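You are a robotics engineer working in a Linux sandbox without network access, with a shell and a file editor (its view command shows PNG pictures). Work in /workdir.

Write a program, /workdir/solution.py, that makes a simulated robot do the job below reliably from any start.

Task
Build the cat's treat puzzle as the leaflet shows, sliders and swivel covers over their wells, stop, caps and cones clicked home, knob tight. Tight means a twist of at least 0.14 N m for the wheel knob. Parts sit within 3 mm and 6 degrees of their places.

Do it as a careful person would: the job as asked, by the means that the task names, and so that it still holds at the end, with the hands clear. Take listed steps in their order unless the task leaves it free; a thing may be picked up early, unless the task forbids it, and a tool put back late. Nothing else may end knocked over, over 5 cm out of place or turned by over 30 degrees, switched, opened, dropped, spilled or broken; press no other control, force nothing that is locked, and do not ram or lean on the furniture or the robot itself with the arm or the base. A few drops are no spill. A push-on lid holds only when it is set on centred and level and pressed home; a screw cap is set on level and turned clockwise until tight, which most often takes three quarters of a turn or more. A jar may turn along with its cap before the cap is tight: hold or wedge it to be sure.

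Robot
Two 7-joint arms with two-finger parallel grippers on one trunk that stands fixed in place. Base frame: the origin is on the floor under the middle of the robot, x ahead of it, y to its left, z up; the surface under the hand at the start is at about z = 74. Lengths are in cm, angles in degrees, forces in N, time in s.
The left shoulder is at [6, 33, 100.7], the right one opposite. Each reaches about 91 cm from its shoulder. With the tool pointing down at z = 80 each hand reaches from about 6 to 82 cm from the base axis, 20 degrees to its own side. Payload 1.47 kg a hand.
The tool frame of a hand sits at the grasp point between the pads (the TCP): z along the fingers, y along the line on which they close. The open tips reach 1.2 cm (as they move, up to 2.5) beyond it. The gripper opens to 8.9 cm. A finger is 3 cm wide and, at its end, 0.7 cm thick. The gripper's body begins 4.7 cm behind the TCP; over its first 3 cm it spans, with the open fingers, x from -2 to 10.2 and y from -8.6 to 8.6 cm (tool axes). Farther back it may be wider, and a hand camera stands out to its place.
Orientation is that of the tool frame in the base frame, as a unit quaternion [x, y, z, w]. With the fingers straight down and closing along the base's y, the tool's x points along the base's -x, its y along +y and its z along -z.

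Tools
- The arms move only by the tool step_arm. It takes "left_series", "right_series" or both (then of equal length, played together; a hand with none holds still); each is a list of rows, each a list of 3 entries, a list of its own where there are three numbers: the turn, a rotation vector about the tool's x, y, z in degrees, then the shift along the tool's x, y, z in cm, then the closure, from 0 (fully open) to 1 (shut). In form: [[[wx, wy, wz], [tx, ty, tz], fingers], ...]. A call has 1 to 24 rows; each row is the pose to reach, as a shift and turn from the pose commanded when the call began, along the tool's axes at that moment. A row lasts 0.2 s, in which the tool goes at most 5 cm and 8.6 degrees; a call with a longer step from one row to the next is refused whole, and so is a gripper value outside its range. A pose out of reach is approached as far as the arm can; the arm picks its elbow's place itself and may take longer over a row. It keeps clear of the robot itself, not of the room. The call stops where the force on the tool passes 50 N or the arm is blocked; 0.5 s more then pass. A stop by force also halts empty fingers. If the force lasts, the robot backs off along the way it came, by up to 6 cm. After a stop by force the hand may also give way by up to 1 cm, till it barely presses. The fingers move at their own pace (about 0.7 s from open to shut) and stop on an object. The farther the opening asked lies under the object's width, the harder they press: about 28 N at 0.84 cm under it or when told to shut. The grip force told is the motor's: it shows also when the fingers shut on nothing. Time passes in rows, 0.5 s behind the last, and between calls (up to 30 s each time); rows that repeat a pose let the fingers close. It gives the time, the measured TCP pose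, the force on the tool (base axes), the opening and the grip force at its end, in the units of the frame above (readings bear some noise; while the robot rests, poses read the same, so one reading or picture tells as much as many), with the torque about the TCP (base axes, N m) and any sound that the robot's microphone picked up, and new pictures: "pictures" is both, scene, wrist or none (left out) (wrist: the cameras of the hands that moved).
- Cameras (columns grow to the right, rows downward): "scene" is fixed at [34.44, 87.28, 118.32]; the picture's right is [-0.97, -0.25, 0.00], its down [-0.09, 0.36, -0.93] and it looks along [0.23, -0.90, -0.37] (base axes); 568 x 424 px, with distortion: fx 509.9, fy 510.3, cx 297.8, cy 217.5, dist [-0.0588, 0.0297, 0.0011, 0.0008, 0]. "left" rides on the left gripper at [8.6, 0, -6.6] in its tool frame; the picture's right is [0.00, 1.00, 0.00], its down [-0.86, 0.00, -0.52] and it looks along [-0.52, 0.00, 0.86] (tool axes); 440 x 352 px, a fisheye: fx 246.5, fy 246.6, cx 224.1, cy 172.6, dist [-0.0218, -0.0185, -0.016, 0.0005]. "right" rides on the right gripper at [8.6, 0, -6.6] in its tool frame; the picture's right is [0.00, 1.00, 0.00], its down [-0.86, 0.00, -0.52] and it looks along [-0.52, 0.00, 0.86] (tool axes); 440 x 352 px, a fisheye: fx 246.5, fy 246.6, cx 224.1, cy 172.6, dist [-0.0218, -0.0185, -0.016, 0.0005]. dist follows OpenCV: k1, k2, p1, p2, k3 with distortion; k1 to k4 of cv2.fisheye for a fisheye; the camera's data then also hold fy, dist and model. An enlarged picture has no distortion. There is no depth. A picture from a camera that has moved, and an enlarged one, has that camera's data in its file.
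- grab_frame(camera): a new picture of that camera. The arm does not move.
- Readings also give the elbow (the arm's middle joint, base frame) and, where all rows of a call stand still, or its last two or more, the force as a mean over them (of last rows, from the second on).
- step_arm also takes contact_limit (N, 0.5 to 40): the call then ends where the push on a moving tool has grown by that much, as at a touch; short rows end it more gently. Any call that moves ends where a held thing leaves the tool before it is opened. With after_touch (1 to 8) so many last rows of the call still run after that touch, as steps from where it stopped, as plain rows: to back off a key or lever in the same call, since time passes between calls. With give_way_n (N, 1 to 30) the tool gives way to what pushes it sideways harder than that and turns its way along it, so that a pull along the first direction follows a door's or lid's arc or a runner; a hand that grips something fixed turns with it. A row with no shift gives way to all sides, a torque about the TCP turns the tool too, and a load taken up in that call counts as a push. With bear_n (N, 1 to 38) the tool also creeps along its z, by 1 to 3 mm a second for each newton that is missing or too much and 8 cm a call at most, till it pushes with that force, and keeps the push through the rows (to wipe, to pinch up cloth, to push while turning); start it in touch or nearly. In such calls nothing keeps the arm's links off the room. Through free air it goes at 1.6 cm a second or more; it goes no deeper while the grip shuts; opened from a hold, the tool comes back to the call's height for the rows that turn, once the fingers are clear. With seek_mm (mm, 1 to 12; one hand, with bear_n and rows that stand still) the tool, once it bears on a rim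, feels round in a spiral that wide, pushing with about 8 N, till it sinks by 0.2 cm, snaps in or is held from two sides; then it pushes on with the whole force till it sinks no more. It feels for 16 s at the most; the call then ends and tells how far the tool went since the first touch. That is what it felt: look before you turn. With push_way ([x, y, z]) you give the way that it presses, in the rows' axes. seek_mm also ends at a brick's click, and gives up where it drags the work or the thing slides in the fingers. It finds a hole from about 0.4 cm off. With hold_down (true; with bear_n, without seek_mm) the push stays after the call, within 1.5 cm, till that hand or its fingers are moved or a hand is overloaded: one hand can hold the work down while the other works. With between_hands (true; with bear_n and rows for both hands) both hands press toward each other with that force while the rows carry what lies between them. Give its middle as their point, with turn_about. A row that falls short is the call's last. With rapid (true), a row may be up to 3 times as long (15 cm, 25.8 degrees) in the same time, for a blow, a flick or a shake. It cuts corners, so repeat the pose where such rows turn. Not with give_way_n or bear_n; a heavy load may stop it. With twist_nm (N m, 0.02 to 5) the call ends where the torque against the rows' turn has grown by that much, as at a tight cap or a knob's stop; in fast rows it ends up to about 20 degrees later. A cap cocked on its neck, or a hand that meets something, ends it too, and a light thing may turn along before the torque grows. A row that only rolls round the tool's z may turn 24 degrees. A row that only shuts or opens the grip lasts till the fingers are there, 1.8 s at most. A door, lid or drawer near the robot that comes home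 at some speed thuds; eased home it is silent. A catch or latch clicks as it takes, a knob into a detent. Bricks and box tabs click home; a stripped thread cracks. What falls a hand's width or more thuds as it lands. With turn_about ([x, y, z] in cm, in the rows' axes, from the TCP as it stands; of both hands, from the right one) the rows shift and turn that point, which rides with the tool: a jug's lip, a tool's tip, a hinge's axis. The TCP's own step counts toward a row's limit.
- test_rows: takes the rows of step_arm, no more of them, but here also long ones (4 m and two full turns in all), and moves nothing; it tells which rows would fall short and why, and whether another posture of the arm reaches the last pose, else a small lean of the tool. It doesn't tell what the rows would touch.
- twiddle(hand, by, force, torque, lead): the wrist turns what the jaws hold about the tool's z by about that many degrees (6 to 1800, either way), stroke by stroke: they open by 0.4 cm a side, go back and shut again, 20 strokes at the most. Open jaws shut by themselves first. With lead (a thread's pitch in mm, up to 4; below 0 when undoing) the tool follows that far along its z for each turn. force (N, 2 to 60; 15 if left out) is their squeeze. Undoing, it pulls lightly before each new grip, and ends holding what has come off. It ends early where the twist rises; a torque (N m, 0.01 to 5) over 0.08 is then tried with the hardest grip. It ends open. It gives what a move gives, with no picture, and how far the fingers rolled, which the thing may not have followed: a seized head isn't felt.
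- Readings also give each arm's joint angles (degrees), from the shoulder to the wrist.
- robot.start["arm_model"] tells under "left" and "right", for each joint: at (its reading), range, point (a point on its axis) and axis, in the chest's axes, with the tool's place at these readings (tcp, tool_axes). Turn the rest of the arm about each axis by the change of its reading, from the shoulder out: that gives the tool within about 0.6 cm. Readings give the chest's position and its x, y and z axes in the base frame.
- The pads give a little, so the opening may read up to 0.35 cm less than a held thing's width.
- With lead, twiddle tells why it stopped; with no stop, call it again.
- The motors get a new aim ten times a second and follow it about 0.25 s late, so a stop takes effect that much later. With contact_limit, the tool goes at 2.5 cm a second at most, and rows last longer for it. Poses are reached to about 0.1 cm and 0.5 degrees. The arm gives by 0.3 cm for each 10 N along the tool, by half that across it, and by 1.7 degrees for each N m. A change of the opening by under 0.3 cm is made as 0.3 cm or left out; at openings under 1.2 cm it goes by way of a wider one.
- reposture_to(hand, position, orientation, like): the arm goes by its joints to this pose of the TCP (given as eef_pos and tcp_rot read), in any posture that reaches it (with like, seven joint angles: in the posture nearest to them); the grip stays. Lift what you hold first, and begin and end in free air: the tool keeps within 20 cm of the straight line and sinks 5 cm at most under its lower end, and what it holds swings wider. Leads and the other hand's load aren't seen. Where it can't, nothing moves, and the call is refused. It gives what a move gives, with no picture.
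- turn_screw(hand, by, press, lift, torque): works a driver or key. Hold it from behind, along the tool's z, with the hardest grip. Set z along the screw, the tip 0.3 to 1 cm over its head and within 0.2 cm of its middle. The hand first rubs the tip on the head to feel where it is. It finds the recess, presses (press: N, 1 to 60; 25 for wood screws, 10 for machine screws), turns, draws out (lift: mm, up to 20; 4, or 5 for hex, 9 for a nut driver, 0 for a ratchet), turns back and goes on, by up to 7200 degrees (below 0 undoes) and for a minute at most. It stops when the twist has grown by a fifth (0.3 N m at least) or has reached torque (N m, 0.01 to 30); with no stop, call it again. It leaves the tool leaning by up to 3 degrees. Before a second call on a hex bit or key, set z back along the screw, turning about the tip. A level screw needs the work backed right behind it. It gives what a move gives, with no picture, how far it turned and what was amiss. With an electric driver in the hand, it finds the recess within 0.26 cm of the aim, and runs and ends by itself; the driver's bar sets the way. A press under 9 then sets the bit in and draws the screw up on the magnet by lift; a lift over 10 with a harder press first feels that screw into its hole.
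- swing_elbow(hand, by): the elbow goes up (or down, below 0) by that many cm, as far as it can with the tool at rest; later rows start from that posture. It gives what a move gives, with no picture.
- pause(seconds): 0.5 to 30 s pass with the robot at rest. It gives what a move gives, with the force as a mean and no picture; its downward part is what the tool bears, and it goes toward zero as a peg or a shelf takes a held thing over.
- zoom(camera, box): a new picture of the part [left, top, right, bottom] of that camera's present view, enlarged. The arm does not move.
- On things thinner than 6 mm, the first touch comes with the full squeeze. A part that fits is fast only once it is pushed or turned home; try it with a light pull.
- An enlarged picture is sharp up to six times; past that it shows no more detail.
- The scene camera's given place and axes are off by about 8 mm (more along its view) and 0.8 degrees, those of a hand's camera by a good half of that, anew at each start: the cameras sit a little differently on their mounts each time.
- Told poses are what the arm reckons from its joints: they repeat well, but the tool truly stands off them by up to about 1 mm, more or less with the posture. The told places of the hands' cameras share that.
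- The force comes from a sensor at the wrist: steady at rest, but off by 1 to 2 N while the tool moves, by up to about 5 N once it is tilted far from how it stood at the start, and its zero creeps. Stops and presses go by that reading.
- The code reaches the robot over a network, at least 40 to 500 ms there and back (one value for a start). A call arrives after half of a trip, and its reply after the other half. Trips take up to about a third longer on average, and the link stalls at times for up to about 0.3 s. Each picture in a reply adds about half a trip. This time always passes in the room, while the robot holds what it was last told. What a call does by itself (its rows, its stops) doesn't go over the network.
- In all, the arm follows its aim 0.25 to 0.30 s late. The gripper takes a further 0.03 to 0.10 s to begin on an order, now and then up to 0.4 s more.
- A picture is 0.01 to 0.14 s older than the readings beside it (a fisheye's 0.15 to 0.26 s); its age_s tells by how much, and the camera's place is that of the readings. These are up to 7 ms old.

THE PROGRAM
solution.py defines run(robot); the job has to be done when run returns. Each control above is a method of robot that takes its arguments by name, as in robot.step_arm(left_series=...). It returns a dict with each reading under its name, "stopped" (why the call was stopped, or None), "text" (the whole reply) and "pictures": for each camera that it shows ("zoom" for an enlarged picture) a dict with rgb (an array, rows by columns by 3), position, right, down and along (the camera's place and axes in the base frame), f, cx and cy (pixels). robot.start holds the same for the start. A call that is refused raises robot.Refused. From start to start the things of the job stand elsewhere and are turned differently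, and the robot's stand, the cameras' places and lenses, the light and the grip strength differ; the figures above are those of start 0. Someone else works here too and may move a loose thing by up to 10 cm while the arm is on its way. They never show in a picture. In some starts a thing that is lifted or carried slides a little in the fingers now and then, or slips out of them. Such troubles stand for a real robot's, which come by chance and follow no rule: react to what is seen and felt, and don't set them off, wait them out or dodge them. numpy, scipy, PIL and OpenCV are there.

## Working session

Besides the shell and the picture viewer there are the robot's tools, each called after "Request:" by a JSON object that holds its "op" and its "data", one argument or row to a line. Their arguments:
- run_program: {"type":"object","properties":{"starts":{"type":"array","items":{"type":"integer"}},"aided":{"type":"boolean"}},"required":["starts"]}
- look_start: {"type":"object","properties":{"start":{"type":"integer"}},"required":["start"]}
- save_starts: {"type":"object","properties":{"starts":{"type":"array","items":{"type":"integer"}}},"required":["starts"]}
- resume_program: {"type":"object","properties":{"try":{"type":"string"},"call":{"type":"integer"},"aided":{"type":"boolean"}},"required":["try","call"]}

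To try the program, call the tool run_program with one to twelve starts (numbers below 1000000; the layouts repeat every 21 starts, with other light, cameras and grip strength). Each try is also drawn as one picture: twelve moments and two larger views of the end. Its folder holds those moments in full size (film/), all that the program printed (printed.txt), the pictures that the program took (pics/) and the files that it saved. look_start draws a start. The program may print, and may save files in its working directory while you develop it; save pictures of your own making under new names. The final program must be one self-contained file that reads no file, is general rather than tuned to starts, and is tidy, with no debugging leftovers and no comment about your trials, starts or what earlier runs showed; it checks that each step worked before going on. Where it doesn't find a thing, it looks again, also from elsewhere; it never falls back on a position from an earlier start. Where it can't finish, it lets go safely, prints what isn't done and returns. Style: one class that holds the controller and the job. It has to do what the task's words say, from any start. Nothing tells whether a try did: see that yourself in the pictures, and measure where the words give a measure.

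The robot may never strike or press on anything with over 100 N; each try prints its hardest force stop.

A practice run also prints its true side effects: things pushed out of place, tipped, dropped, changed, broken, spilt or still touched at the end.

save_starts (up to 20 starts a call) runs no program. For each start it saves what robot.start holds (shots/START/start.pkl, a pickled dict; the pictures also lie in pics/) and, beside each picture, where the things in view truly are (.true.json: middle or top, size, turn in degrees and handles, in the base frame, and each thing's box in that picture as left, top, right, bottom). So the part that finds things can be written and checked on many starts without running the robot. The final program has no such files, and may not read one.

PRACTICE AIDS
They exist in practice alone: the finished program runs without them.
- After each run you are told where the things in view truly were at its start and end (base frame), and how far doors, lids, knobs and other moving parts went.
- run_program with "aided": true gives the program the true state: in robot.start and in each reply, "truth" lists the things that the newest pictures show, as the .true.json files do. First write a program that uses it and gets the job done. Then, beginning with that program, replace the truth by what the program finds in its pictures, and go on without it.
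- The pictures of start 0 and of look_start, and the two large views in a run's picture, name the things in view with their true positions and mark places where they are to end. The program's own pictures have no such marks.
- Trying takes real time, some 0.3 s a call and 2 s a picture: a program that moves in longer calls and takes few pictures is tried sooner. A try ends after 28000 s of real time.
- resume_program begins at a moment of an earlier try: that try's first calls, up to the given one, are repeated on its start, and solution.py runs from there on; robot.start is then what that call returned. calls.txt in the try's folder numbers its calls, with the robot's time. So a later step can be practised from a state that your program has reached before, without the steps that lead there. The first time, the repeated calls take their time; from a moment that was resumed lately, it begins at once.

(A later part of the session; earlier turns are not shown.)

Request:
{"op": "run_program", "data": {
  "starts": [70,50,51,55,56,78,58,59,60,61,62,67]
}}

```text
start 70: the program ran to its end; ended at 1498 s after 922 calls; force stops 0; side effects: none; picture: runs/027_start70/film.png
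truly, at the start (base frame, cm): puzzle board middle [72.5, -5.9, 77.0], turned -91.0 degrees; red slider middle [51.8, 4.3, 75.3], turned -131.0 degrees; yellow slider middle [55.0, 12.9, 75.3], turned -160.0 degrees; green slider middle [88.1, 25.8, 75.3], turned 83.0 degrees; blue slider middle [58.0, 22.3, 75.3], turned 157.0 degrees; swivel cover middle [72.5, 33.8, 75.2], turned -46.0 degrees; swivel cover middle [50.8, 36.3, 75.2], turned -155.0 degrees; swivel cover middle [68.4, 16.9, 75.2], turned -100.0 degrees; treat hat middle [59.6, -28.3, 75.4], turned -146.0 degrees; treat hat middle [56.2, -19.8, 75.4], turned -1.0 degrees; treat wheel middle [84.6, -35.9, 75.3], turned -172.0 degrees; track stop middle [75.2, -30.6, 75.3], turned -122.0 degrees; pin cap middle [78.8, 17.4, 74.8], turned -148.0 degrees; pin cap middle [77.7, 22.6, 74.8], turned 6.0 degrees; pin cap middle [46.0, 18.9, 74.8], turned -5.0 degrees; paw cone middle [50.8, -14.3, 75.1], turned 10.0 degrees
truly, at the end (base frame, cm): puzzle board middle [72.2, -5.8, 77.0], turned -91.0 degrees; red slider middle [65.0, 6.2, 77.5], turned -91.0 degrees; yellow slider middle [64.8, 0.9, 77.5], turned -91.0 degrees; green slider middle [64.8, -4.3, 77.5], turned 91.0 degrees; blue slider middle [64.7, -9.5, 77.5], turned 88.0 degrees; swivel cover middle [78.5, 1.4, 77.4], turned -92.0 degrees; swivel cover middle [78.6, 6.2, 77.4], turned -92.0 degrees; swivel cover middle [78.4, -3.3, 77.4], turned -91.0 degrees; treat hat middle [71.1, -0.2, 77.6], turned -148.0 degrees; treat hat middle [71.2, 6.1, 77.6], turned 23.0 degrees; treat wheel middle [77.5, -13.7, 77.5], turned -155.0 degrees; track stop middle [64.5, -14.5, 77.5], turned -92.0 degrees; pin cap middle [80.9, 6.2, 77.8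], turned 167.0 degrees; pin cap middle [80.7, -3.4, 77.8], turned -54.0 degrees; pin cap middle [80.8, 1.4, 77.8], turned -96.0 degrees; paw cone middle [70.3, -10.6, 78.2], turned 11.0 degrees
Trouble with the red slider: the red slider sticks.
The puzzle is built.

start 50: the program ran to its end; ended at 1277 s after 870 calls; force stops 0; side effects: none; picture: runs/027_start50/film.png
truly, at the start (base frame, cm): puzzle board middle [66.0, -0.5, 77.0], turned -90.0 degrees; red slider middle [49.9, -3.0, 75.3], turned -43.0 degrees; yellow slider middle [43.9, 13.7, 75.3], turned 149.0 degrees; green slider middle [36.5, 13.3, 75.3], turned -56.0 degrees; blue slider middle [68.5, 45.1, 75.3], turned 27.0 degrees; swivel cover middle [84.0, 28.4, 75.2], turned -71.0 degrees; swivel cover middle [70.2, 32.1, 75.2], turned -26.0 degrees; swivel cover middle [63.1, 22.1, 75.2], turned 126.0 degrees; treat hat middle [80.9, 0.6, 75.4], turned -7.0 degrees; treat hat middle [47.9, -29.9, 75.4], turned 134.0 degrees; treat wheel middle [75.1, -25.0, 75.3], turned -58.0 degrees; track stop middle [41.3, -2.9, 75.3], turned 76.0 degrees; pin cap middle [44.7, 22.3, 74.8], turned 97.0 degrees; pin cap middle [55.9, 19.6, 74.8], turned -166.0 degrees; pin cap middle [62.8, 40.3, 74.8], turned 127.0 degrees; paw cone middle [63.1, -36.5, 75.1], turned 23.0 degrees
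truly, at the end (base frame, cm): puzzle board middle [65.9, -0.6, 77.0], turned -91.0 degrees; red slider middle [58.4, 11.2, 77.5], turned -90.0 degrees; yellow slider middle [58.5, 6.0, 77.5], turned 89.0 degrees; green slider middle [58.5, 0.8, 77.5], turned -90.0 degrees; blue slider middle [58.4, -4.3, 77.5], turned -90.0 degrees; swivel cover middle [72.0, 2.0, 77.4], turned -91.0 degrees; swivel cover middle [72.1, 6.8, 77.4], turned -91.0 degrees; swivel cover middle [72.1, 11.6, 77.4], turned -91.0 degrees; treat hat middle [64.7, 11.3, 77.6], turned 38.0 degrees; treat hat middle [64.7, 5.1, 77.6], turned 164.0 degrees; treat wheel middle [71.2, -8.4, 77.5], turned -56.0 degrees; track stop middle [58.3, -9.4, 77.5], turned 90.0 degrees; pin cap middle [74.4, 11.5, 77.8], turned 8.0 degrees; pin cap middle [74.4, 6.7, 77.8], turned 149.0 degrees; pin cap middle [74.3, 1.9, 77.8], turned 27.0 degrees; paw cone middle [64.1, -1.2, 78.2], turned 121.0 degrees
Trouble with the hat: the hat is not where it was.
The puzzle is built.

start 51: the program ran to its end; ended at 1311 s after 824 calls; force stops 0; side effects: none; picture: runs/027_start51/film.png
truly, at the start (base frame, cm): puzzle board middle [49.2, -5.7, 77.0], turned 5.0 degrees; red slider middle [42.5, 26.1, 75.3], turned 103.0 degrees; yellow slider middle [70.7, 5.3, 75.3], turned -95.0 degrees; green slider middle [56.8, 29.5, 75.3], turned -137.0 degrees; blue slider middle [87.6, 26.8, 75.3], turned -22.0 degrees; swivel cover middle [75.5, 32.4, 75.2], turned 172.0 degrees; swivel cover middle [48.4, 13.6, 75.2], turned 10.0 degrees; swivel cover middle [73.2, 14.1, 75.2], turned -88.0 degrees; treat hat middle [88.9, -27.1, 75.4], turned 32.0 degrees; treat hat middle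 [74.0, -46.5, 75.4], turned -11.0 degrees; treat wheel middle [55.6, -49.9, 75.3], turned -162.0 degrees; track stop middle [59.5, -27.4, 75.3], turned -112.0 degrees; pin cap middle [54.8, 9.8, 74.8], turned 155.0 degrees; pin cap middle [64.5, 30.2, 74.8], turned 16.0 degrees; pin cap middle [60.9, 13.6, 74.8], turned -131.0 degrees; paw cone middle [51.0, -28.5, 75.1], turned 40.0 degrees
truly, at the end (base frame, cm): puzzle board middle [49.2, -5.7, 77.0], turned 5.0 degrees; red slider middle [38.1, -14.1, 77.5], turned -175.0 degrees; yellow slider middle [43.2, -13.6, 77.5], turned -175.0 degrees; green slider middle [48.5, -13.2, 77.5], turned -176.0 degrees; blue slider middle [53.6, -12.8, 77.5], turned 5.0 degrees; swivel cover middle [36.6, -0.7, 77.4], turned 5.0 degrees; swivel cover middle [41.4, -0.2, 77.4], turned 6.0 degrees; swivel cover middle [46.1, 0.2, 77.4], turned 5.0 degrees; treat hat middle [37.5, -8.0, 77.6], turned -66.0 degrees; treat hat middle [43.7, -7.3, 77.6], turned 42.0 degrees; treat wheel middle [56.5, 0.4, 77.5], turned -111.0 degrees; track stop middle [58.6, -12.4, 77.5], turned -175.0 degrees; pin cap middle [36.3, 1.7, 77.8], turned 135.0 degrees; pin cap middle [45.9, 2.5, 77.8], turned -29.0 degrees; pin cap middle [41.1, 2.1, 77.8], turned -157.0 degrees; paw cone middle [62.5, -6.4, 78.2], turned -67.0 degrees
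Trouble with the cover: the cover is not where it was.
The puzzle is built.

start 55: the program ran to its end; ended at 1434 s after 962 calls; force stops 0; side effects: none; picture: runs/027_start55/film.png
truly, at the start (base frame, cm): puzzle board middle [71.0, 4.5, 77.0], turned -90.0 degrees; red slider middle [51.5, 2.6, 75.3], turned -137.0 degrees; yellow slider middle [49.4, 38.5, 75.3], turned -2.0 degrees; green slider middle [86.4, 38.9, 75.3], turned 91.0 degrees; blue slider middle [39.8, 15.2, 75.3], turned -171.0 degrees; swivel cover middle [49.0, 18.3, 75.2], turned 140.0 degrees; swivel cover middle [76.2, 36.0, 75.2], turned 31.0 degrees; swivel cover middle [80.7, 47.0, 75.2], turned -54.0 degrees; treat hat middle [68.5, -16.2, 75.4], turned 107.0 degrees; treat hat middle [89.0, -25.5, 75.4], turned 177.0 degrees; treat wheel middle [43.0, -28.9, 75.3], turned 91.0 degrees; track stop middle [54.3, -8.4, 75.3], turned -24.0 degrees; pin cap middle [67.1, 40.0, 74.8], turned -148.0 degrees; pin cap middle [78.2, 24.7, 74.8], turned -126.0 degrees; pin cap middle [67.0, 29.3, 74.8], turned -111.0 degrees; paw cone middle [76.8, -20.9, 75.1], turned 30.0 degrees
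truly, at the end (base frame, cm): puzzle board middle [70.8, 4.4, 77.0], turned -91.0 degrees; red slider middle [63.5, 16.2, 77.5], turned -91.0 degrees; yellow slider middle [63.5, 11.0, 77.5], turned -91.0 degrees; green slider middle [63.3, 6.0, 77.5], turned 89.0 degrees; blue slider middle [63.3, 0.6, 77.5], turned 89.0 degrees; swivel cover middle [77.1, 16.6, 77.4], turned -91.0 degrees; swivel cover middle [77.0, 6.9, 77.4], turned -91.0 degrees; swivel cover middle [77.0, 11.8, 77.4], turned -91.0 degrees; treat hat middle [69.7, 16.3, 77.6], turned -162.0 degrees; treat hat middle [69.5, 10.0, 77.6], turned -90.0 degrees; treat wheel middle [76.1, -3.4, 77.5], turned 18.0 degrees; track stop middle [63.2, -4.3, 77.5], turned -91.0 degrees; pin cap middle [79.3, 11.7, 77.8], turned -112.0 degrees; pin cap middle [79.4, 16.5, 77.8], turned -134.0 degrees; pin cap middle [79.2, 6.9, 77.8], turned -67.0 degrees; paw cone middle [68.9, -4.5, 78.2], turned 114.0 degrees
Trouble with the cone: the fingers would be in the way of the cone.
The puzzle is built.

start 56: the program ran to its end; ended at 1256 s after 803 calls; force stops 0; side effects: none; picture: runs/027_start56/film.png
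truly, at the start (base frame, cm): puzzle board middle [61.0, -5.5, 77.0], turned -90.0 degrees; red slider middle [72.3, 14.0, 75.3], turned 110.0 degrees; yellow slider middle [51.7, 33.1, 75.3], turned -21.0 degrees; green slider middle [37.8, -5.1, 75.3], turned -19.0 degrees; blue slider middle [76.0, -10.8, 75.3], turned 170.0 degrees; swivel cover middle [40.4, 28.8, 75.2], turned -149.0 degrees; swivel cover middle [71.9, 26.3, 75.2], turned 62.0 degrees; swivel cover middle [72.1, 40.3, 75.2], turned -66.0 degrees; treat hat middle [74.8, -31.1, 75.4], turned 172.0 degrees; treat hat middle [52.3, -32.2, 75.4], turned 70.0 degrees; treat wheel middle [65.8, -49.8, 75.3], turned 178.0 degrees; track stop middle [38.1, -35.2, 75.3], turned -2.0 degrees; pin cap middle [38.2, 19.9, 74.8], turned -131.0 degrees; pin cap middle [75.4, 20.0, 74.8], turned -89.0 degrees; pin cap middle [63.3, 22.8, 74.8], turned 123.0 degrees; paw cone middle [66.1, -31.9, 75.1], turned -155.0 degrees
truly, at the end (base frame, cm): puzzle board middle [61.0, -5.5, 77.0], turned -90.0 degrees; red slider middle [53.5, 6.2, 77.5], turned 91.0 degrees; yellow slider middle [53.5, 1.1, 77.5], turned -90.0 degrees; green slider middle [53.5, -4.1, 77.5], turned -90.0 degrees; blue slider middle [53.5, -9.2, 77.5], turned 90.0 degrees; swivel cover middle [67.1, 1.9, 77.4], turned -90.0 degrees; swivel cover middle [67.1, 6.6, 77.4], turned -89.0 degrees; swivel cover middle [67.0, -2.9, 77.4], turned -90.0 degrees; treat hat middle [59.7, 6.4, 77.6], turned -158.0 degrees; treat hat middle [59.7, 0.2, 77.6], turned 98.0 degrees; treat wheel middle [66.4, -13.3, 77.5], turned -153.0 degrees; track stop middle [53.5, -14.3, 77.5], turned 91.0 degrees; pin cap middle [69.4, -2.9, 77.8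], turned 126.0 degrees; pin cap middle [69.4, 1.9, 77.8], turned -105.0 degrees; pin cap middle [69.4, 6.7, 77.8], turned 114.0 degrees; paw cone middle [59.2, -10.3, 78.2], turned 64.0 degrees
Trouble with the cap: the fingers did not close on the cap.
Trouble with the cap: the cap is not where it was.
The puzzle is built.

start 78: the program ran to its end; ended at 1459 s after 853 calls; force stops 0; side effects: none; picture: runs/027_start78/film.png
truly, at the start (base frame, cm): puzzle board middle [65.6, 14.5, 77.0], turned -83.0 degrees; red slider middle [57.6, 43.5, 75.3], turned 91.0 degrees; yellow slider middle [48.9, 28.9, 75.3], turned -77.0 degrees; green slider middle [67.2, 39.7, 75.3], turned -146.0 degrees; blue slider middle [35.3, 42.4, 75.3], turned 7.0 degrees; swivel cover middle [41.7, 26.6, 75.2], turned 159.0 degrees; swivel cover middle [68.1, 56.5, 75.2], turned 119.0 degrees; swivel cover middle [81.3, 46.9, 75.2], turned -156.0 degrees; treat hat middle [44.2, -27.8, 75.4], turned -133.0 degrees; treat hat middle [46.3, 18.7, 75.4], turned 173.0 degrees; treat wheel middle [68.1, -19.0, 75.3], turned -104.0 degrees; track stop middle [47.3, -9.0, 75.3], turned 12.0 degrees; pin cap middle [46.9, 35.5, 74.8], turned 141.0 degrees; pin cap middle [50.1, 47.3, 74.8], turned 151.0 degrees; pin cap middle [75.2, 37.4, 74.8], turned 136.0 degrees; paw cone middle [61.3, -31.5, 75.1], turned -179.0 degrees
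truly, at the end (base frame, cm): puzzle board middle [65.5, 14.5, 77.0], turned -84.0 degrees; red slider middle [56.8, 25.5, 77.5], turned 96.0 degrees; yellow slider middle [57.4, 20.3, 77.5], turned -84.0 degrees; green slider middle [58.0, 15.1, 77.5], turned 96.0 degrees; blue slider middle [58.5, 9.8, 77.5], turned -83.0 degrees; swivel cover middle [70.8, 22.6, 77.4], turned -84.0 degrees; swivel cover middle [70.2, 27.3, 77.4], turned -83.0 degrees; swivel cover middle [71.3, 17.8, 77.4], turned -84.0 degrees; treat hat middle [62.9, 26.1, 77.6], turned -81.0 degrees; treat hat middle [63.6, 19.9, 77.6], turned 165.0 degrees; treat wheel middle [71.7, 7.3, 77.5], turned -125.0 degrees; track stop middle [59.0, 4.9, 77.5], turned -83.0 degrees; pin cap middle [73.0, 22.8, 77.8], turned 78.0 degrees; pin cap middle [72.5, 27.6, 77.8], turned 88.0 degrees; pin cap middle [73.6, 18.0, 77.8], turned 44.0 degrees; paw cone middle [63.8, 13.7, 78.2], turned 94.0 degrees
Trouble with the cap: the fingers would be in the way of the cap.
The puzzle is built.

start 58: the program ran to its end; ended at 1290 s after 842 calls; force stops 0; side effects: none; picture: runs/027_start58/film.png
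truly, at the start (base frame, cm): puzzle board middle [60.6, 2.5, 77.0], turned -85.0 degrees; red slider middle [51.0, 49.3, 75.3], turned 6.0 degrees; yellow slider middle [57.5, 44.5, 75.3], turned 173.0 degrees; green slider middle [72.0, 47.7, 75.3], turned -11.0 degrees; blue slider middle [76.4, 7.9, 75.3], turned 178.0 degrees; swivel cover middle [33.2, 20.4, 75.2], turned -69.0 degrees; swivel cover middle [61.2, 26.0, 75.2], turned -6.0 degrees; swivel cover middle [80.0, 30.5, 75.2], turned -13.0 degrees; treat hat middle [42.0, -21.1, 75.4], turned 50.0 degrees; treat hat middle [75.3, -19.0, 75.4], turned -124.0 degrees; treat wheel middle [60.4, -37.3, 75.3], turned -179.0 degrees; track stop middle [40.8, -11.3, 75.3], turned -93.0 degrees; pin cap middle [70.1, 34.6, 74.8], turned 162.0 degrees; pin cap middle [50.6, 35.1, 74.8], turned 123.0 degrees; pin cap middle [70.0, 28.6, 74.8], turned -61.0 degrees; paw cone middle [53.3, -26.4, 75.1], turned -82.0 degrees
truly, at the end (base frame, cm): puzzle board middle [60.5, 2.5, 77.0], turned -85.0 degrees; red slider middle [52.1, 13.6, 77.5], turned -85.0 degrees; yellow slider middle [52.5, 8.5, 77.5], turned 95.0 degrees; green slider middle [52.9, 3.3, 77.5], turned -85.0 degrees; blue slider middle [53.4, -1.9, 77.5], turned -85.0 degrees; swivel cover middle [66.0, 10.4, 77.4], turned -85.0 degrees; swivel cover middle [65.6, 15.1, 77.4], turned -85.0 degrees; swivel cover middle [66.3, 5.6, 77.4], turned -85.0 degrees; treat hat middle [58.3, 14.1, 77.6], turned 87.0 degrees; treat hat middle [58.8, 8.0, 77.6], turned -58.0 degrees; treat wheel middle [66.5, -4.8, 77.5], turned -157.0 degrees; track stop middle [53.8, -7.0, 77.5], turned -84.0 degrees; pin cap middle [68.3, 10.5, 77.8], turned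 134.0 degrees; pin cap middle [68.7, 5.8, 77.8], turned 97.0 degrees; pin cap middle [67.9, 15.3, 77.8], turned -69.0 degrees; paw cone middle [59.8, -10.8, 78.2], turned 65.0 degrees
Trouble with the cover: the cover has met its pin and tipped in the fingers.
The puzzle is built.

start 59: the program ran to its end; ended at 1441 s after 825 calls; force stops 0; side effects: none; picture: runs/027_start59/film.png
truly, at the start (base frame, cm): puzzle board middle [64.4, -6.1, 77.0], turned -83.0 degrees; red slider middle [63.7, 38.7, 75.3], turned -177.0 degrees; yellow slider middle [47.8, 9.6, 75.3], turned -79.0 degrees; green slider middle [65.4, 29.0, 75.3], turned 61.0 degrees; blue slider middle [74.9, 32.8, 75.3], turned 1.0 degrees; swivel cover middle [84.9, 24.5, 75.2], turned -124.0 degrees; swivel cover middle [46.2, 19.6, 75.2], turned -159.0 degrees; swivel cover middle [70.2, 19.9, 75.2], turned 119.0 degrees; treat hat middle [63.2, -28.2, 75.4], turned 120.0 degrees; treat hat middle [74.7, -27.8, 75.4], turned 154.0 degrees; treat wheel middle [53.9, -45.0, 75.3], turned 132.0 degrees; track stop middle [47.1, 0.3, 75.3], turned 59.0 degrees; pin cap middle [46.5, -7.1, 74.8], turned 177.0 degrees; pin cap middle [55.8, 17.8, 74.8], turned -32.0 degrees; pin cap middle [51.1, 34.5, 74.8], turned -13.0 degrees; paw cone middle [70.8, -42.4, 75.1], turned 35.0 degrees
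truly, at the end (base frame, cm): puzzle board middle [64.4, -6.2, 77.0], turned -83.0 degrees; red slider middle [55.6, 4.7, 77.5], turned 97.0 degrees; yellow slider middle [56.1, -0.4, 77.5], turned -83.0 degrees; green slider middle [56.8, -5.7, 77.5], turned -83.0 degrees; blue slider middle [57.5, -10.9, 77.5], turned -83.0 degrees; swivel cover middle [69.6, 1.9, 77.4], turned -83.0 degrees; swivel cover middle [69.0, 6.6, 77.4], turned -83.0 degrees; swivel cover middle [70.1, -2.8, 77.4], turned -83.0 degrees; treat hat middle [62.5, -0.7, 77.6], turned 158.0 degrees; treat hat middle [61.8, 5.4, 77.6], turned -154.0 degrees; treat wheel middle [70.7, -13.2, 77.5], turned 168.0 degrees; track stop middle [58.0, -15.8, 77.5], turned 96.0 degrees; pin cap middle [71.3, 6.9, 77.8], turned -145.0 degrees; pin cap middle [72.4, -2.6, 77.8], turned -51.0 degrees; pin cap middle [71.9, 2.2, 77.8], turned -106.0 degrees; paw cone middle [63.2, -11.1, 78.2], turned 170.0 degrees
Trouble with the cover: the cover is not where it was.
The puzzle is built.

start 60: the program ran to its end; ended at 1313 s after 817 calls; force stops 0; side effects: none; picture: runs/027_start60/film.png
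truly, at the start (base frame, cm): puzzle board middle [62.0, -7.1, 77.0], turned -88.0 degrees; red slider middle [55.2, 22.5, 75.3], turned 31.0 degrees; yellow slider middle [40.6, 3.9, 75.3], turned 28.0 degrees; green slider middle [65.9, 14.9, 75.3], turned 129.0 degrees; blue slider middle [43.7, 14.4, 75.3], turned 59.0 degrees; swivel cover middle [60.3, 31.1, 75.2], turned 58.0 degrees; swivel cover middle [36.4, 33.7, 75.2], turned 117.0 degrees; swivel cover middle [74.9, 31.9, 75.2], turned 174.0 degrees; treat hat middle [42.2, -14.9, 75.4], turned 172.0 degrees; treat hat middle [67.3, -46.5, 75.4], turned -77.0 degrees; treat wheel middle [85.8, -34.0, 75.3], turned 2.0 degrees; track stop middle [31.2, -34.4, 75.3], turned 107.0 degrees; pin cap middle [75.2, 20.6, 74.8], turned 71.0 degrees; pin cap middle [57.4, 16.1, 74.8], turned 121.0 degrees; pin cap middle [76.5, 5.4, 74.8], turned -78.0 degrees; paw cone middle [40.3, -5.6, 75.1], turned -140.0 degrees
truly, at the end (base frame, cm): puzzle board middle [62.0, -7.1, 77.0], turned -88.0 degrees; red slider middle [54.0, 4.3, 77.5], turned -88.0 degrees; yellow slider middle [54.3, -0.8, 77.5], turned 93.0 degrees; green slider middle [54.5, -6.0, 77.5], turned 92.0 degrees; blue slider middle [54.7, -11.1, 77.5], turned 93.0 degrees; swivel cover middle [67.6, 5.3, 77.4], turned -87.0 degrees; swivel cover middle [68.0, -4.3, 77.4], turned -87.0 degrees; swivel cover middle [67.8, 0.6, 77.4], turned -88.0 degrees; treat hat middle [60.5, -1.5, 77.6], turned 173.0 degrees; treat hat middle [60.2, 4.7, 77.6], turned -31.0 degrees; treat wheel middle [67.8, -14.6, 77.5], turned -39.0 degrees; track stop middle [54.9, -16.3, 77.5], turned 93.0 degrees; pin cap middle [69.9, 5.4, 77.8], turned 13.0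 degrees; pin cap middle [70.1, 0.6, 77.8], turned 147.0 degrees; pin cap middle [70.3, -4.2, 77.8], turned -164.0 degrees; paw cone middle [60.8, -20.4, 78.2], turned -40.0 degrees
The puzzle is built.

start 61: the program ran to its end; ended at 1344 s after 880 calls; force stops 0; side effects: none; picture: runs/027_start61/film.png
truly, at the start (base frame, cm): puzzle board middle [66.4, 0.6, 77.0], turned -83.0 degrees; red slider middle [45.5, 1.8, 75.3], turned 61.0 degrees; yellow slider middle [63.1, 42.7, 75.3], turned 67.0 degrees; green slider middle [75.7, 43.2, 75.3], turned 10.0 degrees; blue slider middle [57.0, 33.0, 75.3], turned -120.0 degrees; swivel cover middle [68.1, 23.3, 75.2], turned -56.0 degrees; swivel cover middle [44.9, 18.7, 75.2], turned 74.0 degrees; swivel cover middle [67.1, 33.1, 75.2], turned -114.0 degrees; treat hat middle [81.8, -30.4, 75.4], turned -173.0 degrees; treat hat middle [67.0, -27.6, 75.4], turned 158.0 degrees; treat wheel middle [69.6, -43.3, 75.3], turned -72.0 degrees; track stop middle [51.3, -35.3, 75.3], turned 64.0 degrees; pin cap middle [51.3, 10.2, 74.8], turned 110.0 degrees; pin cap middle [86.2, 23.8, 74.8], turned 29.0 degrees; pin cap middle [76.4, 26.1, 74.8], turned 84.0 degrees; paw cone middle [74.7, -30.3, 75.1], turned 59.0 degrees
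truly, at the end (base frame, cm): puzzle board middle [66.3, 0.6, 77.0], turned -84.0 degrees; red slider middle [57.5, 11.5, 77.5], turned 97.0 degrees; yellow slider middle [58.2, 6.4, 77.5], turned -84.0 degrees; green slider middle [58.8, 1.2, 77.5], turned -84.0 degrees; blue slider middle [59.3, -4.2, 77.5], turned 97.0 degrees; swivel cover middle [71.0, 13.4, 77.4], turned -83.0 degrees; swivel cover middle [72.1, 3.9, 77.4], turned -83.0 degrees; swivel cover middle [71.6, 8.7, 77.4], turned -84.0 degrees; treat hat middle [63.7, 12.3, 77.6], turned -136.0 degrees; treat hat middle [64.4, 6.1, 77.6], turned -171.0 degrees; treat wheel middle [72.6, -6.5, 77.5], turned -35.0 degrees; track stop middle [59.9, -9.0, 77.5], turned 97.0 degrees; pin cap middle [73.3, 13.7, 77.8], turned 115.0 degrees; pin cap middle [73.8, 8.9, 77.8], turned -38.0 degrees; pin cap middle [74.4, 4.2, 77.8], turned 81.0 degrees; paw cone middle [65.1, -4.3, 78.2], turned 94.0 degrees
Trouble with the stop: the stop is not where it was.
Trouble with the cover: the cover has met its pin and tipped in the fingers.
The puzzle is built.

start 62: the program ran to its end; ended at 1361 s after 901 calls; force stops 0; side effects: study door leaf was changed; picture: runs/027_start62/film.png
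truly, at the start (base frame, cm): puzzle board middle [54.3, 0.5, 77.0], turned 6.0 degrees; red slider middle [68.8, 17.4, 75.3], turned 96.0 degrees; yellow slider middle [54.8, 30.8, 75.3], turned 149.0 degrees; green slider middle [30.5, 26.8, 75.3], turned -15.0 degrees; blue slider middle [75.1, 33.8, 75.3], turned -176.0 degrees; swivel cover middle [57.3, 19.7, 75.2], turned 176.0 degrees; swivel cover middle [68.1, 28.6, 75.2], turned 14.0 degrees; swivel cover middle [58.8, 50.8, 75.2], turned -44.0 degrees; treat hat middle [74.5, -14.5, 75.4], turned 157.0 degrees; treat hat middle [45.6, -24.3, 75.4], turned -28.0 degrees; treat wheel middle [70.1, -32.1, 75.3], turned 6.0 degrees; track stop middle [50.2, -40.1, 75.3], turned 145.0 degrees; pin cap middle [37.4, 18.1, 74.8], turned -1.0 degrees; pin cap middle [72.8, 42.6, 74.8], turned 11.0 degrees; pin cap middle [83.1, 29.8, 74.8], turned 80.0 degrees; paw cone middle [76.9, -23.3, 75.1], turned 47.0 degrees
truly, at the end (base frame, cm): puzzle board middle [44.8, -0.2, 77.0], turned 5.0 degrees; red slider middle [33.8, -8.8, 77.5], turned -175.0 degrees; yellow slider middle [39.0, -8.3, 77.5], turned -175.0 degrees; green slider middle [44.2, -7.9, 77.5], turned -175.0 degrees; blue slider middle [49.2, -7.3, 77.5], turned -174.0 degrees; swivel cover middle [36.9, 5.0, 77.4], turned 6.0 degrees; swivel cover middle [32.1, 4.6, 77.4], turned 7.0 degrees; swivel cover middle [41.6, 5.5, 77.4], turned 7.0 degrees; treat hat middle [33.1, -2.6, 77.6], turned -116.0 degrees; treat hat middle [39.3, -2.1, 77.6], turned -5.0 degrees; treat wheel middle [52.0, 5.9, 77.5], turned 39.0 degrees; track stop middle [54.3, -6.9, 77.5], turned -174.0 degrees; pin cap middle [41.4, 7.9, 77.8], turned -9.0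 degrees; pin cap middle [31.8, 7.0, 77.8], turned -21.0 degrees; pin cap middle [36.6, 7.4, 77.8], turned -164.0 degrees; paw cone middle [49.7, -1.6, 78.2], turned 13.0 degrees
Trouble with the red slider: the board is not where it was.
Trouble with the cone: the right arm was stopped in row 11 (right hand): the held thing left the tool; the commanded pose is now the measured one.
The puzzle is built.

start 67: the program ran to its end; ended at 1285 s after 860 calls; force stops 0; side effects: none; picture: runs/027_start67/film.png
truly, at the start (base frame, cm): puzzle board middle [55.6, -8.0, 77.0], turned 175.0 degrees; red slider middle [35.4, 20.7, 75.3], turned 123.0 degrees; yellow slider middle [72.4, 25.9, 75.3], turned 46.0 degrees; green slider middle [49.8, 24.5, 75.3], turned -12.0 degrees; blue slider middle [44.9, 14.6, 75.3], turned 57.0 degrees; swivel cover middle [57.8, 28.3, 75.2], turned -92.0 degrees; swivel cover middle [47.7, 38.1, 75.2], turned 66.0 degrees; swivel cover middle [68.8, 15.7, 75.2], turned -20.0 degrees; treat hat middle [34.4, -23.8, 75.4], turned 89.0 degrees; treat hat middle [80.5, -33.0, 75.4], turned 119.0 degrees; treat wheel middle [65.9, -40.1, 75.3], turned -95.0 degrees; track stop middle [31.6, -35.1, 75.3], turned 98.0 degrees; pin cap middle [38.4, 28.0, 74.8], turned 6.0 degrees; pin cap middle [74.7, 14.3, 74.8], turned 66.0 degrees; pin cap middle [60.1, 35.5, 74.8], turned 16.0 degrees; paw cone middle [80.4, -44.7, 75.1], turned -139.0 degrees
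truly, at the end (base frame, cm): puzzle board middle [55.6, -7.9, 77.0], turned 175.0 degrees; red slider middle [68.0, -1.5, 77.5], turned -5.0 degrees; yellow slider middle [63.0, -1.0, 77.5], turned -5.0 degrees; green slider middle [57.7, -0.5, 77.5], turned -5.0 degrees; blue slider middle [52.5, -0.1, 77.5], turned -5.0 degrees; swivel cover middle [62.5, -14.7, 77.4], turned 174.0 degrees; swivel cover middle [57.7, -14.2, 77.4], turned 174.0 degrees; swivel cover middle [67.2, -15.1, 77.4], turned 175.0 degrees; treat hat middle [61.3, -7.1, 77.6], turned 96.0 degrees; treat hat middle [67.6, -7.7, 77.6], turned 147.0 degrees; treat wheel middle [47.4, -12.6, 77.5], turned -69.0 degrees; track stop middle [47.4, 0.3, 77.5], turned -5.0 degrees; pin cap middle [66.9, -17.4, 77.8], turned -40.0 degrees; pin cap middle [57.4, -16.5, 77.8], turned -12.0 degrees; pin cap middle [62.2, -17.0, 77.8], turned -90.0 degrees; paw cone middle [51.0, -5.7, 78.2], turned -95.0 degrees
Trouble with the cone: the left arm does not get there.
The puzzle is built.
```

```bash
cd /workdir; cat > dev/end027.txt <<'E'
70:72.2 -5.8 -91;65.0 6.2 -91;64.8 0.9 -91;64.8 -4.3 91;64.7 -9.5 88;78.5 1.4 -92;78.6 6.2 -92;78.4 -3.3 -91;71.1 -0.2;71.2 6.1;77.5 -13.7;64.5 -14.5 -92;80.9 6.2;80.7 -3.4;80.8 1.4;70.3 -10.6
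50:65.9 -0.6 -91;58.4 11.2 -90;58.5 6.0 89;58.5 0.8 -90;58.4 -4.3 -90;72.0 2.0 -91;72.1 6.8 -91;72.1 11.6 -91;64.7 11.3;64.7 5.1;71.2 -8.4;58.3 -9.4 90;74.4 11.5;74.4 6.7;74.3 1.9;64.1 -1.2
51:49.2 -5.7 5;38.1 -14.1 -175;43.2 -13.6 -175;48.5 -13.2 -176;53.6 -12.8 5;36.6 -0.7 5;41.4 -0.2 6;46.1 0.2 5;37.5 -8.0;43.7 -7.3;56.5 0.4;58.6 -12.4 -175;36.3 1.7;45.9 2.5;41.1 2.1;62.5 -6.4
55:70.8 4.4 -91;63.5 16.2 -91;63.5 11.0 -91;63.3 6.0 89;63.3 0.6 89;77.1 16.6 -91;77.0 6.9 -91;77.0 11.8 -91;69.7 16.3;69.5 10.0;76.1 -3.4;63.2 -4.3 -91;79.3 11.7;79.4 16.5;79.2 6.9;68.9 -4.5
56:61.0 -5.5 -90;53.5 6.2 91;53.5 1.1 -90;53.5 -4.1 -90;53.5 -9.2 90;67.1 1.9 -90;67.1 6.6 -89;67.0 -2.9 -90;59.7 6.4;59.7 0.2;66.4 -13.3;53.5 -14.3 91;69.4 -2.9;69.4 1.9;69.4 6.7;59.2 -10.3
78:65.5 14.5 -84;56.8 25.5 96;57.4 20.3 -84;58.0 15.1 96;58.5 9.8 -83;70.8 22.6 -84;70.2 27.3 -83;71.3 17.8 -84;62.9 26.1;63.6 19.9;71.7 7.3;59.0 4.9 -83;73.0 22.8;72.5 27.6;73.6 18.0;63.8 13.7
58:60.5 2.5 -85;52.1 13.6 -85;52.5 8.5 95;52.9 3.3 -85;53.4 -1.9 -85;66.0 10.4 -85;65.6 15.1 -85;66.3 5.6 -85;58.3 14.1;58.8 8.0;66.5 -4.8;53.8 -7.0 -84;68.3 10.5;68.7 5.8;67.9 15.3;59.8 -10.8
59:64.4 -6.2 -83;55.6 4.7 97;56.1 -0.4 -83;56.8 -5.7 -83;57.5 -10.9 -83;69.6 1.9 -83;69.0 6.6 -83;70.1 -2.8 -83;62.5 -0.7;61.8 5.4;70.7 -13.2;58.0 -15.8 96;71.3 6.9;72.4 -2.6;71.9 2.2;63.2 -11.1
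60:62.0 -7.1 -88;54.0 4.3 -88;54.3 -0.8 93;54.5 -6.0 92;54.7 -11.1 93;67.6 5.3 -87;68.0 -4.3 -87;67.8 0.6 -88;60.5 -1.5;60.2 4.7;67.8 -14.6;54.9 -16.3 93;69.9 5.4;70.1 0.6;70.3 -4.2;60.8 -20.4
61:66.3 0.6 -84;57.5 11.5 97;58.2 6.4 -84;58.8 1.2 -84;59.3 -4.2 97;71.0 13.4 -83;72.1 3.9 -83;71.6 8.7 -84;63.7 12.3;64.4 6.1;72.6 -6.5;59.9 -9.0 97;73.3 13.7;73.8 8.9;74.4 4.2;65.1 -4.3
62:44.8 -0.2 5;33.8 -8.8 -175;39.0 -8.3 -175;44.2 -7.9 -175;49.2 -7.3 -174;36.9 5.0 6;32.1 4.6 7;41.6 5.5 7;33.1 -2.6;39.3 -2.1;52.0 5.9;54.3 -6.9 -174;41.4 7.9;31.8 7.0;36.6 7.4;49.7 -1.6
67:55.6 -7.9 175;68.0 -1.5 -5;63.0 -1.0 -5;57.7 -0.5 -5;52.5 -0.1 -5;62.5 -14.7 174;57.7 -14.2 174;67.2 -15.1 175;61.3 -7.1;67.6 -7.7;47.4 -12.6;47.4 0.3 -5;66.9 -17.4;57.4 -16.5;62.2 -17.0;51.0 -5.7
E
python3 dev/check.py dev/end027.txt
```

```text
70 yaw -91.2 slider 0.8mm/2° cover 0.8mm/1° hat 1.0mm/0° wheel 0.6mm/0° stop 0.8mm/1° cap 0.1mm/0° cone 0.3mm/0°
50 yaw -90.5 slider 1.3mm/1° cover 1.0mm/0° hat 1.1mm/0° wheel 0.5mm/0° stop 1.0mm/1° cap 0.3mm/0° cone 0.2mm/0°
51 yaw 4.8 slider 1.2mm/1° cover 1.1mm/1° hat 1.4mm/0° wheel 0.6mm/0° stop 0.6mm/0° cap 0.2mm/0° cone 0.4mm/0°
55 yaw -90.8 slider 1.8mm/0° cover 1.1mm/0° hat 0.8mm/0° wheel 0.5mm/0° stop 0.8mm/0° cap 0.5mm/0° cone 0.5mm/0°
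56 yaw -89.9 slider 1.2mm/1° cover 1.2mm/1° hat 1.1mm/0° wheel 0.2mm/0° stop 0.2mm/1° cap 0.1mm/0° cone 0.1mm/0°
78 yaw -83.6 slider 1.5mm/1° cover 1.3mm/1° hat 0.3mm/0° wheel 0.5mm/0° stop 0.5mm/1° cap 0.4mm/0° cone 0.3mm/0°
58 yaw -85.3 slider 0.7mm/0° cover 0.6mm/0° hat 0.7mm/0° wheel 0.4mm/0° stop 1.7mm/1° cap 0.5mm/0° cone 0.2mm/0°
59 yaw -83.1 slider 1.2mm/0° cover 0.8mm/0° hat 1.0mm/0° wheel 0.7mm/0° stop 0.4mm/1° cap 0.6mm/0° cone 0.5mm/0°
60 yaw -87.5 slider 1.6mm/1° cover 0.8mm/1° hat 1.0mm/0° wheel 1.0mm/0° stop 0.9mm/0° cap 0.4mm/0° cone 0.1mm/0°
61 yaw -83.4 slider 1.8mm/1° cover 1.0mm/1° hat 1.1mm/0° wheel 0.3mm/0° stop 0.6mm/0° cap 0.6mm/0° cone 0.5mm/0°
62 yaw 5.5 slider 1.2mm/1° cover 1.2mm/1° hat 0.8mm/0° wheel 0.4mm/0° stop 0.9mm/0° cap 0.4mm/0° cone 0.4mm/0°
67 yaw 174.7 slider 1.5mm/0° cover 1.1mm/1° hat 1.3mm/0° wheel 0.8mm/0° stop 1.8mm/0° cap 0.8mm/0° cone 0.3mm/0°
```

View /workdir/runs/027_start62/film.png

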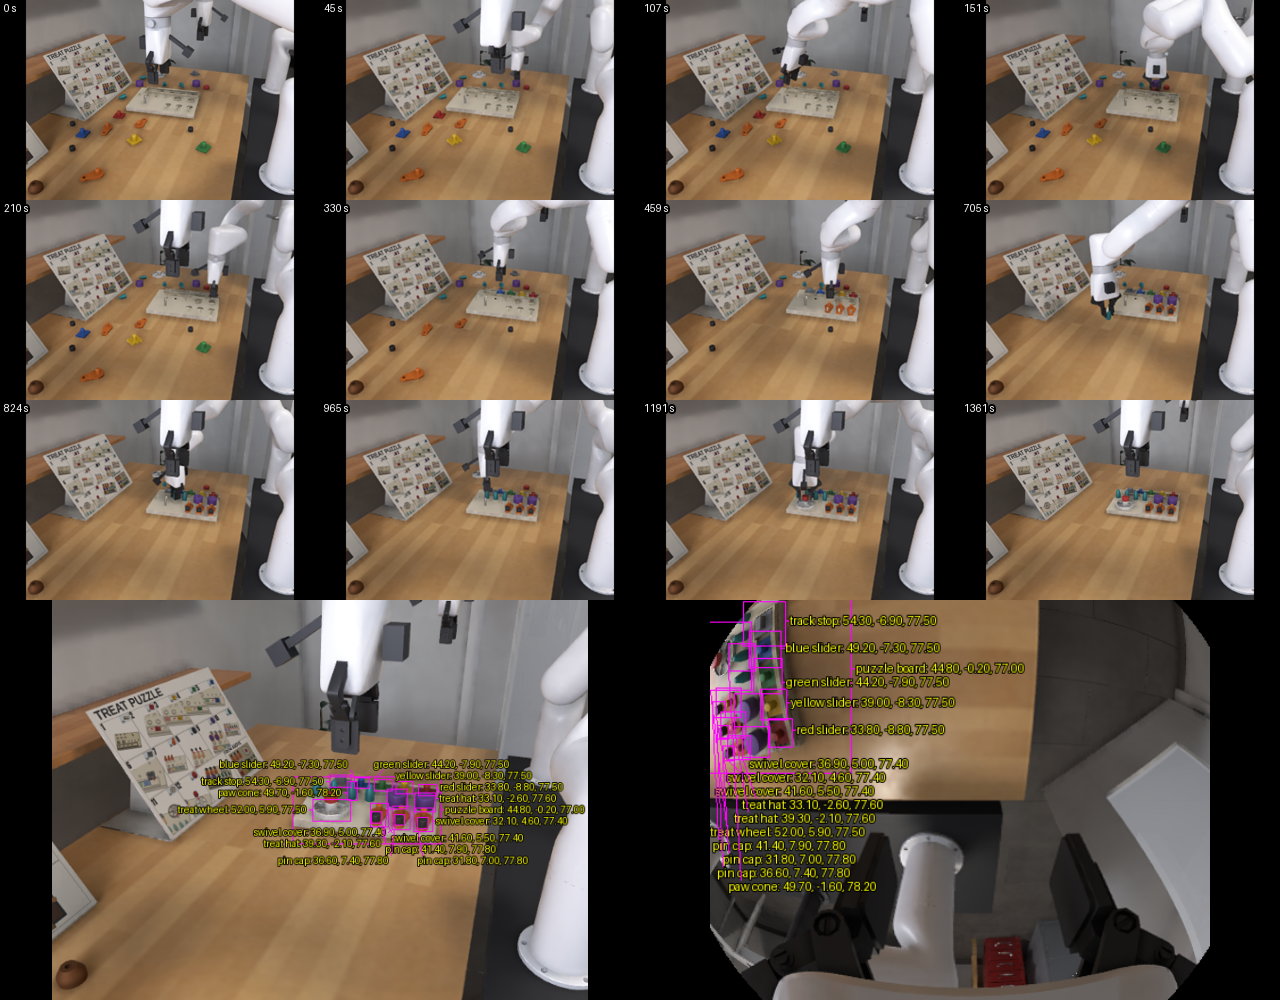

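```bash
cd /workdir; ls runs/027_start62 runs/027_start62/film; cat runs/027_start62/printed.txt; wc -l dev/*.py solution.py; cmp solution.py dev/sol_027.py && echo same
```

```text
runs/027_start62:
calls.txt
film
film.png
pics
printed.txt
solution.py

runs/027_start62/film:
00_0s.png
01_45s.png
02_107s.png
03_151s.png
04_210s.png
05_330s.png
06_459s.png
07_705s.png
08_824s.png
09_965s.png
10_1191s.png
11_1361s.png
Trouble with the red slider: the board is not where it was.
Trouble with the cone: the right arm was stopped in row 11 (right hand): the held thing left the tool; the commanded pose is now the measured one.
The puzzle is built.
     33 dev/ba2.py
     12 dev/ba3.py
     12 dev/ba4.py
     12 dev/ba5.py
     18 dev/ba6.py
     38 dev/ba7.py
     56 dev/ba8.py
     70 dev/ba_board.py
     52 dev/base.py
     21 dev/check.py
     29 dev/col.py
    490 dev/core.py
    455 dev/core_v2.py
    481 dev/core_v3.py
     96 dev/debug.py
     93 dev/debug_ok.py
     18 dev/draw.py
      7 dev/ed.py
      7 dev/ends.py
    103 dev/eng0.py
    284 dev/find.py
    207 dev/find_v2.py
    223 dev/find_v3.py
      9 dev/fk.py
    970 dev/job.py
     52 dev/job0.py
    515 dev/job_v1.py
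    731 dev/job_v2.py
    903 dev/job_v3.py
      4 dev/lib.py
     15 dev/mont.py
     17 dev/ortho.py
    153 dev/plan.py
    116 dev/plan_v2.py
    142 dev/plan_v3.py
     19 dev/pp.py
     31 dev/run_drop.py
      4 dev/run_final.py
      8 dev/run_full.py
     17 dev/run_knob.py
     17 dev/run_part.py
     24 dev/run_slip.py
      8 dev/run_survey.py
     11 dev/run_touch.py
     21 dev/run_x.py
     23 dev/show.py
   1828 dev/sol_012.py
   1949 dev/sol_017.py
   1963 dev/sol_020.py
   1968 dev/sol_021.py
   1899 dev/sol_024.py
   1901 dev/sol_027.py
     17 dev/t1.py
     31 dev/t10.py
     27 dev/t11.py
     11 dev/t12.py
     14 dev/t13.py
     15 dev/t14.py
     10 dev/t15.py
     14 dev/t16.py
     14 dev/t17.py
     11 dev/t18.py
     10 dev/t19.py
     11 dev/t2.py
     19 dev/t20.py
     11 dev/t21.py
     17 dev/t22.py
     20 dev/t23.py
     14 dev/t24.py
     24 dev/t25.py
     24 dev/t26.py
      6 dev/t27.py
     18 dev/t28.py
     12 dev/t3.py
     38 dev/t4.py
      6 dev/t5.py
     21 dev/t6.py
     12 dev/t7.py
     13 dev/t8.py
     18 dev/t9.py
      8 dev/truth.py
   1901 solution.py
  20502 total
same
```

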